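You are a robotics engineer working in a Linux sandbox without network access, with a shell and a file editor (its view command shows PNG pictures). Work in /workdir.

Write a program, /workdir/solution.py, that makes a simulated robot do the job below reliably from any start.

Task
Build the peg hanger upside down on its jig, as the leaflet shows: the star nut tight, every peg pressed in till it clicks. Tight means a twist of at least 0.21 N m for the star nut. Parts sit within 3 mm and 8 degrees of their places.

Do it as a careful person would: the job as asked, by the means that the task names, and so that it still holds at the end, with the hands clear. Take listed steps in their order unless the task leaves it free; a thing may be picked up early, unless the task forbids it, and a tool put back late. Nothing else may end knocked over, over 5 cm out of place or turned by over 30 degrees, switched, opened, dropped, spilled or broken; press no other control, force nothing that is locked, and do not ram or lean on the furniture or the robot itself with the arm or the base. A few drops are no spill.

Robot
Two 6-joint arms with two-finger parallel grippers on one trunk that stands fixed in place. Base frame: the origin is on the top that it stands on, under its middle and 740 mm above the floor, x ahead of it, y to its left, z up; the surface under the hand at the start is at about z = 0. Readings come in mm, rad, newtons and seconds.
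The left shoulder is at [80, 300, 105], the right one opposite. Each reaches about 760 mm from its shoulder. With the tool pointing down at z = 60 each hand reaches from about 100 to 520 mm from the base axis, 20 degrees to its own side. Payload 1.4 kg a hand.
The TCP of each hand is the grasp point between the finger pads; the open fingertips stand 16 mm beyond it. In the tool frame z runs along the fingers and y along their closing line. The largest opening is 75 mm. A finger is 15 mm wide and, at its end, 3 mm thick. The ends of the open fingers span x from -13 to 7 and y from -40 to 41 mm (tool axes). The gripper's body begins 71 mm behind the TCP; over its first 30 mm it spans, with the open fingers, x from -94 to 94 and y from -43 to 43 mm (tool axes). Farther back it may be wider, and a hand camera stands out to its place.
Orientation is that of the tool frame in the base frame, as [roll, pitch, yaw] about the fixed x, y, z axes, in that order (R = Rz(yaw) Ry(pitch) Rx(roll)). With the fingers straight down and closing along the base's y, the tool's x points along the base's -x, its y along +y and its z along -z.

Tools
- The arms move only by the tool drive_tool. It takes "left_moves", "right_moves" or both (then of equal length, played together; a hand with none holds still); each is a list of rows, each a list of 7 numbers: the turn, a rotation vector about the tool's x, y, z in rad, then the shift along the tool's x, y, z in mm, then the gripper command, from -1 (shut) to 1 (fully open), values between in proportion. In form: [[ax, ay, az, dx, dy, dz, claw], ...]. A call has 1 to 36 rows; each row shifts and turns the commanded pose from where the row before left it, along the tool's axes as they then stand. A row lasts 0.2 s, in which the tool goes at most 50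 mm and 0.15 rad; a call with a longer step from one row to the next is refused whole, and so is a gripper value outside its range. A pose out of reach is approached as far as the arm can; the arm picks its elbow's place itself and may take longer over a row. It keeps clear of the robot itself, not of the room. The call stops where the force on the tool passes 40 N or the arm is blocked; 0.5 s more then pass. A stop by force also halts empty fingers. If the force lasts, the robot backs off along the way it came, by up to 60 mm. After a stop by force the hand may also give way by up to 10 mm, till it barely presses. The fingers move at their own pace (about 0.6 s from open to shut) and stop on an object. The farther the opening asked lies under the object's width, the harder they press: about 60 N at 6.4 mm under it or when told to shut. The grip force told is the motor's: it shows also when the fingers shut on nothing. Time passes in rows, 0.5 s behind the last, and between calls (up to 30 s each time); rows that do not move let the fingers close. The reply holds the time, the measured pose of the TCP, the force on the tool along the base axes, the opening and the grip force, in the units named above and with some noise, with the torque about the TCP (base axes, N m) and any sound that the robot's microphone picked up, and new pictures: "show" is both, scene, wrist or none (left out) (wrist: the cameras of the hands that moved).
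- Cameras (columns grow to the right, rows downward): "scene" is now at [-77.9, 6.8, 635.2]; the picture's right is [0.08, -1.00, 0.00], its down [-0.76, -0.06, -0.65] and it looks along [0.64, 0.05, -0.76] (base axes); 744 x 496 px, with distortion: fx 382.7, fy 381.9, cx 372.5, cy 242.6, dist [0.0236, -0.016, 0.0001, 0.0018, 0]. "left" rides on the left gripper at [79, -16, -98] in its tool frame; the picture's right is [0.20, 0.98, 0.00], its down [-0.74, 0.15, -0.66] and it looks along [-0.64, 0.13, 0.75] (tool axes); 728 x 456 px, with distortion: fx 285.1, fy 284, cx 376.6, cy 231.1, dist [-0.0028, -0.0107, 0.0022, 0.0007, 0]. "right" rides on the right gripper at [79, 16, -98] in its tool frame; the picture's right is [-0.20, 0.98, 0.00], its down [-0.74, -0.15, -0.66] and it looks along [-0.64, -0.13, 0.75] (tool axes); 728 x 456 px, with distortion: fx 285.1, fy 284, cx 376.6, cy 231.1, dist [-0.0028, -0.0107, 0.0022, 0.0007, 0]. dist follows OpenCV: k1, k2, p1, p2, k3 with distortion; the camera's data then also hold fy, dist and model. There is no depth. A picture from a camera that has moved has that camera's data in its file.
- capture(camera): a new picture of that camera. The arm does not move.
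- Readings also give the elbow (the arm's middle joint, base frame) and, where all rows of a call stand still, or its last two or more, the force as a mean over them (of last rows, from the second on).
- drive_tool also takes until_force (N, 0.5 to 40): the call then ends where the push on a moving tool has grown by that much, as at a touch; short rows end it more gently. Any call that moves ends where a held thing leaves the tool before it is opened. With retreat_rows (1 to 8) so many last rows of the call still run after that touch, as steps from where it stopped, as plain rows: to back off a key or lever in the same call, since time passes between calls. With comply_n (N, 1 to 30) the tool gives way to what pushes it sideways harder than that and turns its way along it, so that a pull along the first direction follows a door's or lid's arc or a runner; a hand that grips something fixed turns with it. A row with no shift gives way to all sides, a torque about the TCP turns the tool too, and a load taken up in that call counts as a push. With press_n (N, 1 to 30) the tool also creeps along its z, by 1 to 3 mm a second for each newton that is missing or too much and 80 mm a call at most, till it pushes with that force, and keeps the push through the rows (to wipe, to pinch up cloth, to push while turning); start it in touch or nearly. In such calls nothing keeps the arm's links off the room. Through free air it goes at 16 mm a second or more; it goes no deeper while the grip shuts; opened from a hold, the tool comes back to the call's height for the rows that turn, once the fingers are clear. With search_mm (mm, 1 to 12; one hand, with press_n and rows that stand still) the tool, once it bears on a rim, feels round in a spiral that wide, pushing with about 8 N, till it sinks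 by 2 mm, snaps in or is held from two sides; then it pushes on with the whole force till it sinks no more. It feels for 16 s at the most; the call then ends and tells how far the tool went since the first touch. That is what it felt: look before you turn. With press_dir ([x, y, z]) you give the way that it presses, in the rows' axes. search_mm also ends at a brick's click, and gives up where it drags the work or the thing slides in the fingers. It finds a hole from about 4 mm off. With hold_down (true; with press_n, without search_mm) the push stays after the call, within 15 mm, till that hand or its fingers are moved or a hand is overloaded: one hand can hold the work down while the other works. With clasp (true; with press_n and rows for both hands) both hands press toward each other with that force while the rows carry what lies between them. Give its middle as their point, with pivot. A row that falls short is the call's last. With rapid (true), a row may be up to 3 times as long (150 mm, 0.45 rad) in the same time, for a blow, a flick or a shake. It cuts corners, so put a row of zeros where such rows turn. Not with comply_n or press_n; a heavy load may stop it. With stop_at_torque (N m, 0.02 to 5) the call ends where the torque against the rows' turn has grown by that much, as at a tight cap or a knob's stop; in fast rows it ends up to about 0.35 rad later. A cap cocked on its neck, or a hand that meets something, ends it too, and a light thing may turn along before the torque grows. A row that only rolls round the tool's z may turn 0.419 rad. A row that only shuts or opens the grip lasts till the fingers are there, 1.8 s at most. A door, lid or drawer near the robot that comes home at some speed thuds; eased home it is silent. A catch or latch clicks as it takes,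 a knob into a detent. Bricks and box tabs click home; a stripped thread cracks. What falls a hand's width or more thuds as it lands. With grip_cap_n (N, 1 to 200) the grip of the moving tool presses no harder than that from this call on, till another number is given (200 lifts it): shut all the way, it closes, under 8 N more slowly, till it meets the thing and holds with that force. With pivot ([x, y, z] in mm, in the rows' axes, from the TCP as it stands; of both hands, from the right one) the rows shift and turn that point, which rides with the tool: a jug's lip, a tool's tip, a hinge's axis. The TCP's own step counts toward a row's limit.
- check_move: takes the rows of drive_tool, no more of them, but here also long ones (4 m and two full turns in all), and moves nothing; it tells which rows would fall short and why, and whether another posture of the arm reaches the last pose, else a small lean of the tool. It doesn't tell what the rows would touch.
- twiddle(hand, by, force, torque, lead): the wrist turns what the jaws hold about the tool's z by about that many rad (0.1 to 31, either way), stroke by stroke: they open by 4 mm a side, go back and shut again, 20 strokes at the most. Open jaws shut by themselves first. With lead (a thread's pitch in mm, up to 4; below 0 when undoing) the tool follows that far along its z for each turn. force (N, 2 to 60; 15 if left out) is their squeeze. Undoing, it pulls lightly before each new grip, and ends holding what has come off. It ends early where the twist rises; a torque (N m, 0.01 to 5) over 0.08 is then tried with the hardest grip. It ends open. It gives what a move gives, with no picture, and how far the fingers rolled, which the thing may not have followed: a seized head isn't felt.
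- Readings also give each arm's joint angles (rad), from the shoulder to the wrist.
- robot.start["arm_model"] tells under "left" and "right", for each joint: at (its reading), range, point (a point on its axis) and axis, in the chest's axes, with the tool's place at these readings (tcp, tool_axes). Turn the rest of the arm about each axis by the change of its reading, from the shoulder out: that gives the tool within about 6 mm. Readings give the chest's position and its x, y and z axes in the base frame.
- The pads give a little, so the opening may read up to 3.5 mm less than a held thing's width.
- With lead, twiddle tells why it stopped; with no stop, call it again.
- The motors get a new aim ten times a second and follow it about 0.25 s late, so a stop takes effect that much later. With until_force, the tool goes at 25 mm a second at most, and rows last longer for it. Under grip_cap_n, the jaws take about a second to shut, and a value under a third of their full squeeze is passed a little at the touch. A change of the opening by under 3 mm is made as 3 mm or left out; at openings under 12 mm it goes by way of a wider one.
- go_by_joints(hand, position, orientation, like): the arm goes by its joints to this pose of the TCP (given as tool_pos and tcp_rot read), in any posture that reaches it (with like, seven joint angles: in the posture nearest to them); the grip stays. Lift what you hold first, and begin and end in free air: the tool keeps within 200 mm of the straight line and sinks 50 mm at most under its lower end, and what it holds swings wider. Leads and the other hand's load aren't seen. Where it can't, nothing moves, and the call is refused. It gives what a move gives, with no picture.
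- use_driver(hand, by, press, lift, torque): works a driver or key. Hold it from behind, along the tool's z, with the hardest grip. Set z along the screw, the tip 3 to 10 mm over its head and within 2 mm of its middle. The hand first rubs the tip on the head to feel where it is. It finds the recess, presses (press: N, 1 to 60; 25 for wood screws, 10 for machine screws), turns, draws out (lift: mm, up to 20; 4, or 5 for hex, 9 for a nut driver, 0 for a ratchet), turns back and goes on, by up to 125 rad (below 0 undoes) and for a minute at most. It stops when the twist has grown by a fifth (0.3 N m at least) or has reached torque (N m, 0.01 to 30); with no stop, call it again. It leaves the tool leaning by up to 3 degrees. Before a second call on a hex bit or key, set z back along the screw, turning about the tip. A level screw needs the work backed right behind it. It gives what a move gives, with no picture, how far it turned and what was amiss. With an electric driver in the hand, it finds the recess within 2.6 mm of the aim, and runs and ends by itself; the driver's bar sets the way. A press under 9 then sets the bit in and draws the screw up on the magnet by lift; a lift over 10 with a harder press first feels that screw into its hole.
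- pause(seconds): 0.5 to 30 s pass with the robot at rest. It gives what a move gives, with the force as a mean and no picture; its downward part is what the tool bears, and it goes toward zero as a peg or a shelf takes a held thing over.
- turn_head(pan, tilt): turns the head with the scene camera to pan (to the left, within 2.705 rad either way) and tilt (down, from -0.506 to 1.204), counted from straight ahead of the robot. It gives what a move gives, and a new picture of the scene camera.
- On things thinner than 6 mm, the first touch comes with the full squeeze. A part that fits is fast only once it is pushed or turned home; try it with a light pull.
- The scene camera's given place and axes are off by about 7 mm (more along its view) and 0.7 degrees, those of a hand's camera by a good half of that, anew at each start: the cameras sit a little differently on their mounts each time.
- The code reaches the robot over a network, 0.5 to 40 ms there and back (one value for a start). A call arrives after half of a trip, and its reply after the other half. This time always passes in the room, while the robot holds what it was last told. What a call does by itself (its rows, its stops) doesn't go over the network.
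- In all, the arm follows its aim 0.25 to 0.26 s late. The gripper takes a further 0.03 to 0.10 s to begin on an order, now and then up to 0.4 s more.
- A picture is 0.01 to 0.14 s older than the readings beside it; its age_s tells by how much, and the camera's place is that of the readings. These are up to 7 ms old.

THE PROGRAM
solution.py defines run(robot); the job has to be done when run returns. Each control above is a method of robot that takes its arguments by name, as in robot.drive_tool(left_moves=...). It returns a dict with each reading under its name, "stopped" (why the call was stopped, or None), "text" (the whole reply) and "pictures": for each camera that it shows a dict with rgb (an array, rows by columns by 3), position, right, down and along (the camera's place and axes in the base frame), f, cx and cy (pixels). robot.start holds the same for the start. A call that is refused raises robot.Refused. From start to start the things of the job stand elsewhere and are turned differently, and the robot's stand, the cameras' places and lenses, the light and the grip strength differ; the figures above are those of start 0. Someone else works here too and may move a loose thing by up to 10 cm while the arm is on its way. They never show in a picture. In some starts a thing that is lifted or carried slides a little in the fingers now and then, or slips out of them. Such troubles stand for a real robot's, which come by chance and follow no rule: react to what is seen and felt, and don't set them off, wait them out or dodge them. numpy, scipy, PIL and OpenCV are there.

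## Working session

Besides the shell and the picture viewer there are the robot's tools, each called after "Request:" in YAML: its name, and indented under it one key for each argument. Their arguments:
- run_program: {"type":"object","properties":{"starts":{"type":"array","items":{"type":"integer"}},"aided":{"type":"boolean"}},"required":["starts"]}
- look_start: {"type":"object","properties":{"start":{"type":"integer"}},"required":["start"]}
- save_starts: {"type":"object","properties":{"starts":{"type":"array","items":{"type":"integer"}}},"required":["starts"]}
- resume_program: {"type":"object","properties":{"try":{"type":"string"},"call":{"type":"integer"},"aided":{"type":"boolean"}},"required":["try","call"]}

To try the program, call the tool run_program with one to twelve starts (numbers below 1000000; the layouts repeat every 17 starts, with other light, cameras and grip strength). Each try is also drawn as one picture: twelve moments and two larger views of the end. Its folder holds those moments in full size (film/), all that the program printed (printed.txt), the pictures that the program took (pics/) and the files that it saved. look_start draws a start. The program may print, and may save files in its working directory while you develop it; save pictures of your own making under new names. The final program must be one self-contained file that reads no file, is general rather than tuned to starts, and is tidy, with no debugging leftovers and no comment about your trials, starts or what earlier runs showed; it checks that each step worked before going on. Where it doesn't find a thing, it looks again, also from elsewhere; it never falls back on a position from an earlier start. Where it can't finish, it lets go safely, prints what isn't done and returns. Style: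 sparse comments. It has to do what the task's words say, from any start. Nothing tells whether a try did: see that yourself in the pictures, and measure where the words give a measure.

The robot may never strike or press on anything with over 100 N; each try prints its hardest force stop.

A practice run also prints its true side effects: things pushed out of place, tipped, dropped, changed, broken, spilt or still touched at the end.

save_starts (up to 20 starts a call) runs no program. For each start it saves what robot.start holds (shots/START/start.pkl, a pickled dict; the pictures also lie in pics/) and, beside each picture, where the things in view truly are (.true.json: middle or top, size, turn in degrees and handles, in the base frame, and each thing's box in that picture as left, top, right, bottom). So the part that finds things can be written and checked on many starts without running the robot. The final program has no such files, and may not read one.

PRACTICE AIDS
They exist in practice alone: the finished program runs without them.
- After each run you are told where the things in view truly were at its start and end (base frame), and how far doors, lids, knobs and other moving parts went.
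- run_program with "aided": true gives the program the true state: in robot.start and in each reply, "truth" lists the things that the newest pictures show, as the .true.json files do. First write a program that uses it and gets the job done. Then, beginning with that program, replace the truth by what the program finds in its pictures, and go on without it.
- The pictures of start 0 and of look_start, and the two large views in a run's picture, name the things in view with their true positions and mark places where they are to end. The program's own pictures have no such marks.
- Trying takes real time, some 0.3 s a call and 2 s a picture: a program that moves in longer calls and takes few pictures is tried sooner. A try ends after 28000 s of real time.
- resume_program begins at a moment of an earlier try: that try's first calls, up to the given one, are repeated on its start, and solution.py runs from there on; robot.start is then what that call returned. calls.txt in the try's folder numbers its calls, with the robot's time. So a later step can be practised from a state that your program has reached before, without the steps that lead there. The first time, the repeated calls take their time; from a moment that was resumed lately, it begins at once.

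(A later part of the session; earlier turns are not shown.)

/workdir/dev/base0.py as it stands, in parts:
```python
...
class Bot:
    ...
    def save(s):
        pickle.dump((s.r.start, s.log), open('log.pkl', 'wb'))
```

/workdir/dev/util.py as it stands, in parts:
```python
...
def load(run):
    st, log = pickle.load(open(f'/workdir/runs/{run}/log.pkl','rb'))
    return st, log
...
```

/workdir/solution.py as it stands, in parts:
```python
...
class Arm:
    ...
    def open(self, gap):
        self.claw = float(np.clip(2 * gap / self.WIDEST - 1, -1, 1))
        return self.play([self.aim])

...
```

View /tmp/end1019b.png

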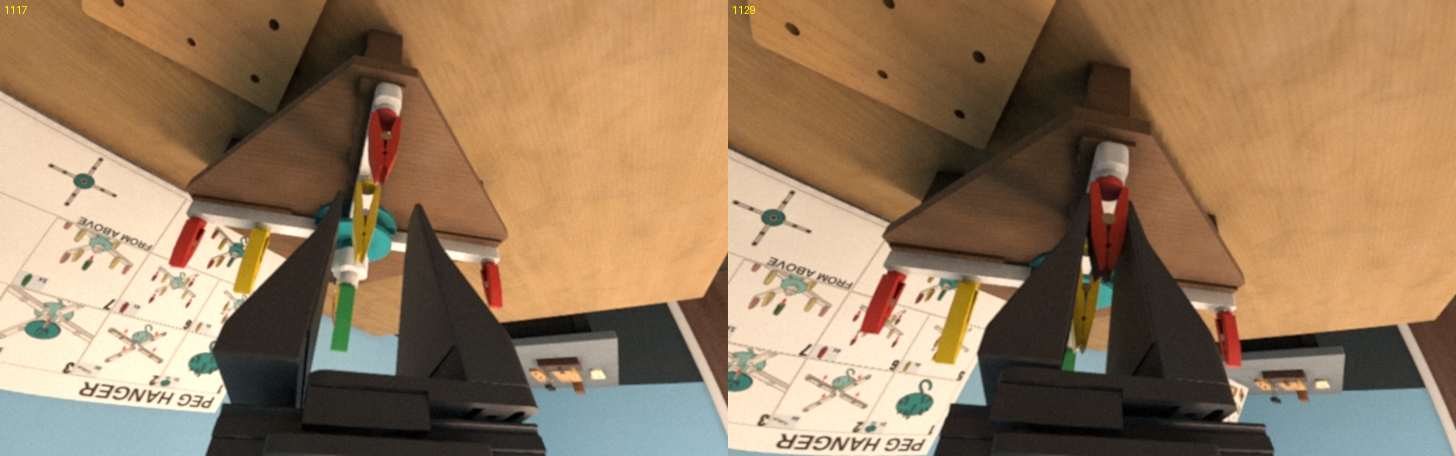

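View /workdir/runs/052_start1018/film.png

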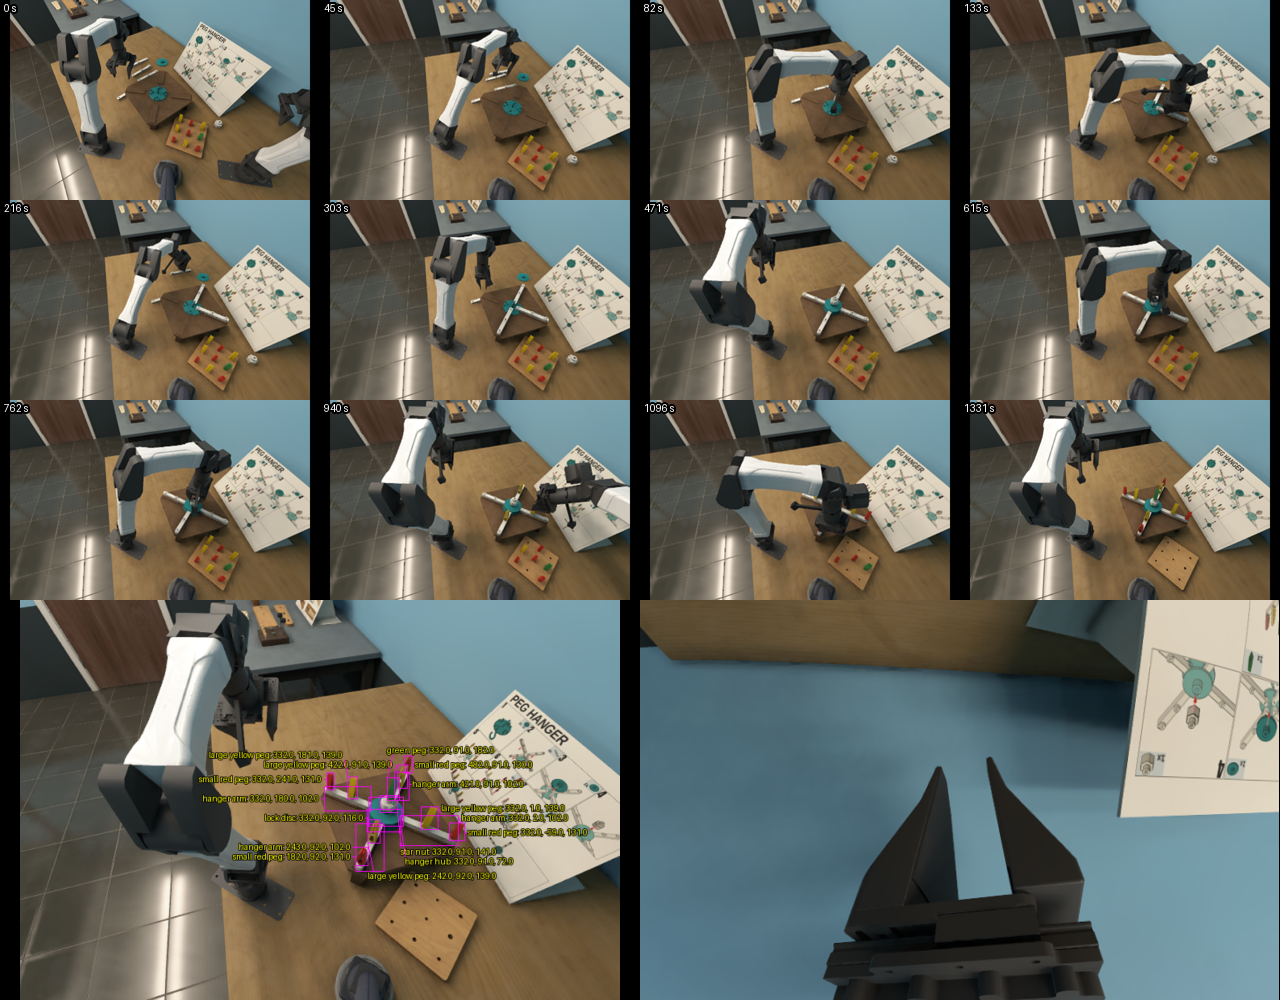

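```bash
cd /workdir && grep -n "slipped out" -B14 -A6 solution.py | head -120; python3 - <<'E'
import glob,os,json
import numpy as np
for s in ('1018',):
    fs=sorted(glob.glob(f'runs/052_start{s}/pics/*.png'),key=lambda f:int(os.path.basename(f).split('_')[0]))
    for f in fs[:110]:
        j=f[:-4]+'.json'
        p=np.round(json.load(open(j))['position']).tolist() if os.path.exists(j) else None
        print(os.path.basename(f)[:-4],p,end='; ')
E
```

```text
954-            for q in aims[first:first + 36]:
955-                step = offset(poses[-1], forward(self.hand, q))
956-                step[:3] = step[:3].round(1)  # the robot takes shifts in tenths of a mm
957-                poses.append(nudged(poses[-1], step))
958-                rows.append([*np.roll(step, 3).tolist(), self.claw])
959-            reply = self.link.call('drive_tool', **{self.hand + '_moves': rows}, **options)
960-            short = re.search(r'out of reach\D*(\d+)', reply['text'])
961-            self.aim = self.wanted = self.reading if reply['stopped'] else inverse(self.hand, poses[int(short[1]) if short else -1])
962-            if fell_short(reply):
963-                self.cut_short = True
964-                break
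965-        if self.held and ('left the tool' in reply['text'] or self.gap < 5):
966-            part, self.held = self.held, None
967-            part.T, part.state, part.fell = self.T @ self.hold, 'lost', True
968:            raise Trouble(f'the {name_of(part.kind)} slipped out of the {self.hand} hand')
969-        return reply
970-
971-    def rows_to(self, path, step):
972-        """Rows of at most step mm along a path of joint readings."""
973-        aims, last = [], self.aim
974-        for q in path:
000_scene [-82.0, 13.0, 630.0]; 000_left [321.0, 281.0, 214.0]; 000_right [160.0, -448.0, 224.0]; 004_scene [-78.0, 0.0, 635.0]; 005_scene [-88.0, 39.0, 635.0]; 009_right [225.0, -23.0, 263.0]; 011_right [334.0, -38.0, 223.0]; 014_right [192.0, 93.0, 223.0]; 019_left [206.0, 158.0, 282.0]; 022_left [211.0, 56.0, 234.0]; 024_left [298.0, 213.0, 230.0]; 028_left [448.0, 238.0, 154.0]; 031_left [345.0, 227.0, 181.0]; 035_left [452.0, 319.0, 176.0]; 039_left [404.0, 244.0, 241.0]; 042_left [468.0, 279.0, 152.0]; 046_left [456.0, 378.0, 139.0]; 048_left [458.0, 378.0, 95.0]; 058_left [456.0, 377.0, 97.0]; 060_left [273.0, 77.0, 194.0]; 066_left [273.0, 73.0, 166.0]; 085_left [274.0, 75.0, 148.0]; 089_left [273.0, 74.0, 196.0]; 093_left [419.0, 265.0, 179.0]; 095_left [420.0, 268.0, 129.0]; 104_left [420.0, 269.0, 134.0]; 106_left [318.0, 135.0, 233.0]; 112_left [318.0, 131.0, 202.0]; 132_left [318.0, 131.0, 186.0]; 135_left [317.0, 132.0, 237.0]; 139_left [550.0, 342.0, 118.0]; 141_left [553.0, 343.0, 68.0]; 158_left [448.0, 263.0, 216.0]; 162_left [502.0, 265.0, 125.0]; 163_left [502.0, 265.0, 125.0]; 166_left [556.0, 342.0, 112.0]; 169_left [557.0, 341.0, 71.0]; 182_left [443.0, 262.0, 203.0]; 186_left [506.0, 262.0, 127.0]; 187_left [507.0, 262.0, 127.0]; 190_left [553.0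, 349.0, 111.0]; 192_left [555.0, 350.0, 72.0]; 200_left [557.0, 351.0, 80.0]; 203_left [129.0, 75.0, 173.0]; 208_left [130.0, 73.0, 144.0]; 243_left [129.0, 79.0, 128.0]; 246_left [130.0, 80.0, 178.0]; 250_left [226.0, 376.0, 154.0]; 252_left [226.0, 375.0, 103.0]; 265_left [257.0, 257.0, 271.0]; 268_left [338.0, 225.0, 181.0]; 269_left [338.0, 225.0, 180.0]; 273_left [242.0, 365.0, 123.0]; 275_left [247.0, 363.0, 83.0]; 285_left [246.0, 360.0, 84.0]; 288_left [190.0, 308.0, 76.0]; 293_left [189.0, 304.0, 48.0]; 301_left [283.0, 303.0, 181.0]; 302_left [283.0, 302.0, 181.0]; 306_left [260.0, 305.0, 215.0]; 308_left [260.0, 308.0, 169.0]; 315_left [259.0, 308.0, 171.0]; 317_left [342.0, 97.0, 269.0]; 323_left [342.0, 96.0, 241.0]; 359_left [342.0, 97.0, 225.0]; 362_left [341.0, 97.0, 272.0]; 366_left [553.0, 177.0, 114.0]; 368_left [554.0, 175.0, 78.0]; 378_left [549.0, 165.0, 77.0]; 380_left [215.0, 144.0, 211.0]; 385_left [215.0, 144.0, 180.0]; 403_left [217.0, 145.0, 195.0]; 408_right [192.0, -316.0, 157.0]; 410_right [191.0, -315.0, 109.0]; 417_right [189.0, -316.0, 113.0]; 419_right [234.0, 20.0, 243.0]; 424_right [236.0, 22.0, 210.0]; 433_right [236.0, 18.0, 252.0]; 438_left [229.0, 98.0, 263.0]; 448_left [330.0, 196.0, 225.0]; 471_left [329.0, 197.0, 223.0]; 494_left [328.0, 197.0, 221.0]; 518_left [329.0, 197.0, 221.0]; 525_left [330.0, 196.0, 219.0]; 533_left [328.0, 197.0, 219.0]; 548_left [328.0, 197.0, 218.0]; 561_left [328.0, 196.0, 218.0]; 563_left [326.0, 197.0, 265.0]; 567_left [337.0, 82.0, 229.0]; 574_left [349.0, 76.0, 196.0]; 580_right [294.0, -123.0, 237.0]; 587_right [294.0, -124.0, 197.0]; 593_left [108.0, 93.0, 234.0]; 602_left [111.0, 92.0, 199.0]; 606_left [111.0, 90.0, 198.0]; 611_left [240.0, 33.0, 259.0]; 627_left [327.0, 195.0, 217.0]; 651_left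 [259.0, 167.0, 220.0]; 654_left [253.0, 161.0, 220.0]; 657_left [253.0, 160.0, 220.0]; 661_left [250.0, 160.0, 270.0]; 665_right [107.0, -84.0, 201.0]; 667_right [107.0, -86.0, 183.0]; 678_right [107.0, -87.0, 156.0]; 680_right [217.0, -13.0, 256.0]; 685_right [217.0, -8.0, 226.0]; 691_right [222.0, -11.0, 219.0]; 695_right [217.0, -11.0, 225.0]; 705_right [216.0, -10.0, 224.0]; 724_left [128.0, 48.0, 195.0]; 
```

```bash
cd /workdir && python3 - <<'E'
from PIL import Image, ImageDraw
sel=['139','141','158','166','169','182','190','200','250','252','265','273']
w,h=485,304
W=Image.new('RGB',(w*3,h*4))
for i,n in enumerate(sel):
    im=Image.open(f'runs/052_start1018/pics/{n}_left.png').convert('RGB').resize((w,h)); ImageDraw.Draw(im).text((4,4),n,fill=(255,255,0))
    W.paste(im,((i%3)*w,(i//3)*h))
W.save('/tmp/slip1018.png')
E
sed -n 135,185p runs/052_start1018/calls.txt | tr '\n' ';'; grep -n "def " solution.py | sed -n 1,400p | awk -F'def ' '{printf "%s%s | ", $1, $2}' | sed 's/([^|]*):/ /g' | tr -s ' ' | cut -c1-5000
```

```text
135 163.3 s capture;136 171.4 s drive_tool;137 172.9 s drive_tool;138 172.9 s capture;139 175.1 s capture;140 176.8 s drive_tool;141 179.1 s drive_tool;142 179.1 s capture;143 180.5 s drive_tool;144 180.5 s capture;145 182.1 s drive_tool;146 182.8 s drive_tool;147 183.5 s drive_tool;148 184.2 s drive_tool;149 185.5 s drive_tool;150 187.4 s drive_tool;151 188.3 s drive_tool;152 190.6 s drive_tool;153 192.6 s drive_tool;154 193.3 s go_by_joints;155 195.7 s drive_tool;156 195.7 s capture;157 205.4 s drive_tool;158 206.9 s drive_tool;159 206.9 s capture;160 209.2 s capture;161 210.9 s drive_tool;162 213.2 s drive_tool;163 213.2 s capture;164 214.6 s drive_tool;165 214.6 s capture;166 216.2 s drive_tool;167 216.9 s drive_tool;168 217.7 s drive_tool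;169 218.4 s drive_tool;170 219.5 s drive_tool;171 221.0 s drive_tool;172 221.0 s capture;173 228.6 s drive_tool;174 228.6 s capture;175 231.4 s drive_tool;176 232.1 s drive_tool;177 232.8 s drive_tool;178 233.6 s drive_tool;179 233.6 s capture;180 235.8 s drive_tool;181 236.5 s drive_tool;182 237.2 s drive_tool;183 237.9 s drive_tool;184 238.7 s drive_tool;185 239.4 s drive_tool;20:rx | 25:ry | 30:rz | 35:pose | 43:inv | 47:apply | 51:shifted | 55:rotvec | 59:rotmat | 63:nudged | 68:offset | 74:apart | 79:blend | 83:wrap | 87:yaw_of | 91:tilt_of | 95:upright | 99:unit | 104:norm | 119:chain | 137:forward | 141:jacobian | 146:inverse | 161:press_lead | 166:joint_room | 170:pointing | 177:ring | 182:rounded | 188:oblong | 192:at_level | 200: __init__ | 204: edge | 213: solid | 216: loft | 228: prism | 234: lathe | 243: hole | 248: block | 252: post | 255: done | 284:hub_shape | 300:jig_shape | 311:bar_shape | 322:disc_shape | 332:nut_shape | 344:peg_shape | 360:stand_shape | 372:leaflet_shape | 381:finger_shape | 397:resting_on_table | 401:rests_of | 410:ramp | 414:colour_match | 419: hue | 439: __init__ | 449: expect | 452: colour | 457: pixels | 468: project | 471: shows | 476: outline | 484: covered_by | 487: hide_balls | 496:sample | 503:solids_seen | 512:unhidden | 532: __init__ | 537: found | 540: in_camera | 544:visible_edges | 562:edge_candidates | 596:edge_pull | 610:fit | 654:centre_on_colour | 669:pattern_scores | 682:grid_round | 687:bare_table | 695:coloured_places | 707:best_places | 716:search | 750:moved_balls | 754:hand_balls | 762:arm_balls | 770:upper_arm_balls | 775:fold_gap | 787:stretch_gap | 795: __init__ | 804: gaps | 822: __init__ | 827: slopes | 831: joint_errors | 835: seat | 839: moved_to | 848: seat_slopes | 853: camera_slopes | 861: spread |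 864: learn | 881:read_pose | 885:fell_short | 893: __init__ | 902: reading | 906: q | 910: T | 913: pose_at | 917: gap | 921: mount | 924: as_read | 927: room | 934: holds_at | 939: on_tool | 943: balls | 946: fingers | 949: play | 971: rows_to | 982: follow | 990: straight | 996: slide | 999: track | 1008: settle | 1016: open | 1020: shut | 1024: sync | 1030: lifted | 1045: __init__ | 1048: call | 1063: __init__ | 1070: middle | 1074: resting | 1078: in_stand | 1081: dislike | 1089: __init__ | 1095:lowest_grip | 1100:grasps_of | 1117:odd_bar_grasp | 1125:odd_grasps_of | 1137:touches_of | 1156:clear_above | 1161:approach | 1179:crowding | 1187: __init__ | 1199: costs | 1209:cheapest | 1214:pick_rise | 1218:plan_step | 1227: best | 1242:path_margin | 1256:paths | 1266:route | 1281:viewpoint | 1296:slack_of | 1302:body_of | 1313:turned_round | 1321:refitted | 1343: __init__ | 1348: all | 1351: standing | 1354: other | 1357: obstacles | 1361: hub | 1365: jig | 1368: on_table | 1372: go | 1379: park | 1388: take_turn | 1393: scene_view | 1400: scene_views | 1404: hub_in | 1420: find_jig | 1431: find_leaflet | 1443: overviews | 1453: spot | 1483: find_stand | 1503: follow_stand | 1519: survey | 1542: learn | 1549: fit_fingers | 1565: hand_view | 1576: calibrate | 1602: in_view | 1610: blockers | 1613: held_body | 1622: look | 1660: look_harder | 1667: tell_apart | 1677:name_of | 1681:tip_of | 1686:held_key | 1695: view_of | 1704: hand_search_view | 1710: rests | 1716: views_of | 1725: doubled | 1729: inspect | 1749: search_views | 1763: seek | 1783: see_again | 1791: reach_round | 1793: goal | 1796: over | 1815: withdraw | 1819: pick | 1835: draw_clear | 1837: gap | 1845: see_hold | 1864: tool_for | 1867: height | 1870: bring_over | 1881: hover | 1889: dab | 1895: touch_beside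 | 1910: lower | 1919: work_down | 1928: feel_in | 1940: let_go | 1948: resting_places | 1963: put_down | 1969: place | 1983: ways | 1987: best_rest | 1997: all_keys | 2000: make_way | 2015: drag | 2018: merit | 2051: __init__ | 2068: height | 2071: grasp | 2074: place | 2077: tool | 2080: cost | 2084: start | 2088: get_on | 2092: get_off | 2096: swing | 2102: twist | 2105: stroke | 2122: ease | 2127: screw | 2149: __init__ | 2153: seats | 2166: seat_near | 2170: seat_ways | 2175: onward_keys | 2178: fetch | 2196: set_aside | 2207: mount | 2215: place | 2232: slip_on | 2241: confirm | 2254: find_mouth | 2270: press | 2272: resting | 2275: push | 2289: press_in | 2300: turn_hanger | 2306: crooked | 2309: bearing | 2313: askew | 2317: square | 2330: look_over | 2349: straighten | 2351: place | 2373: tighten | 2402: get_ready | 2413: left_to_do | 2419: advance | 2432: back_off | 2440: build | 2454: finish | 2468:run | 
```

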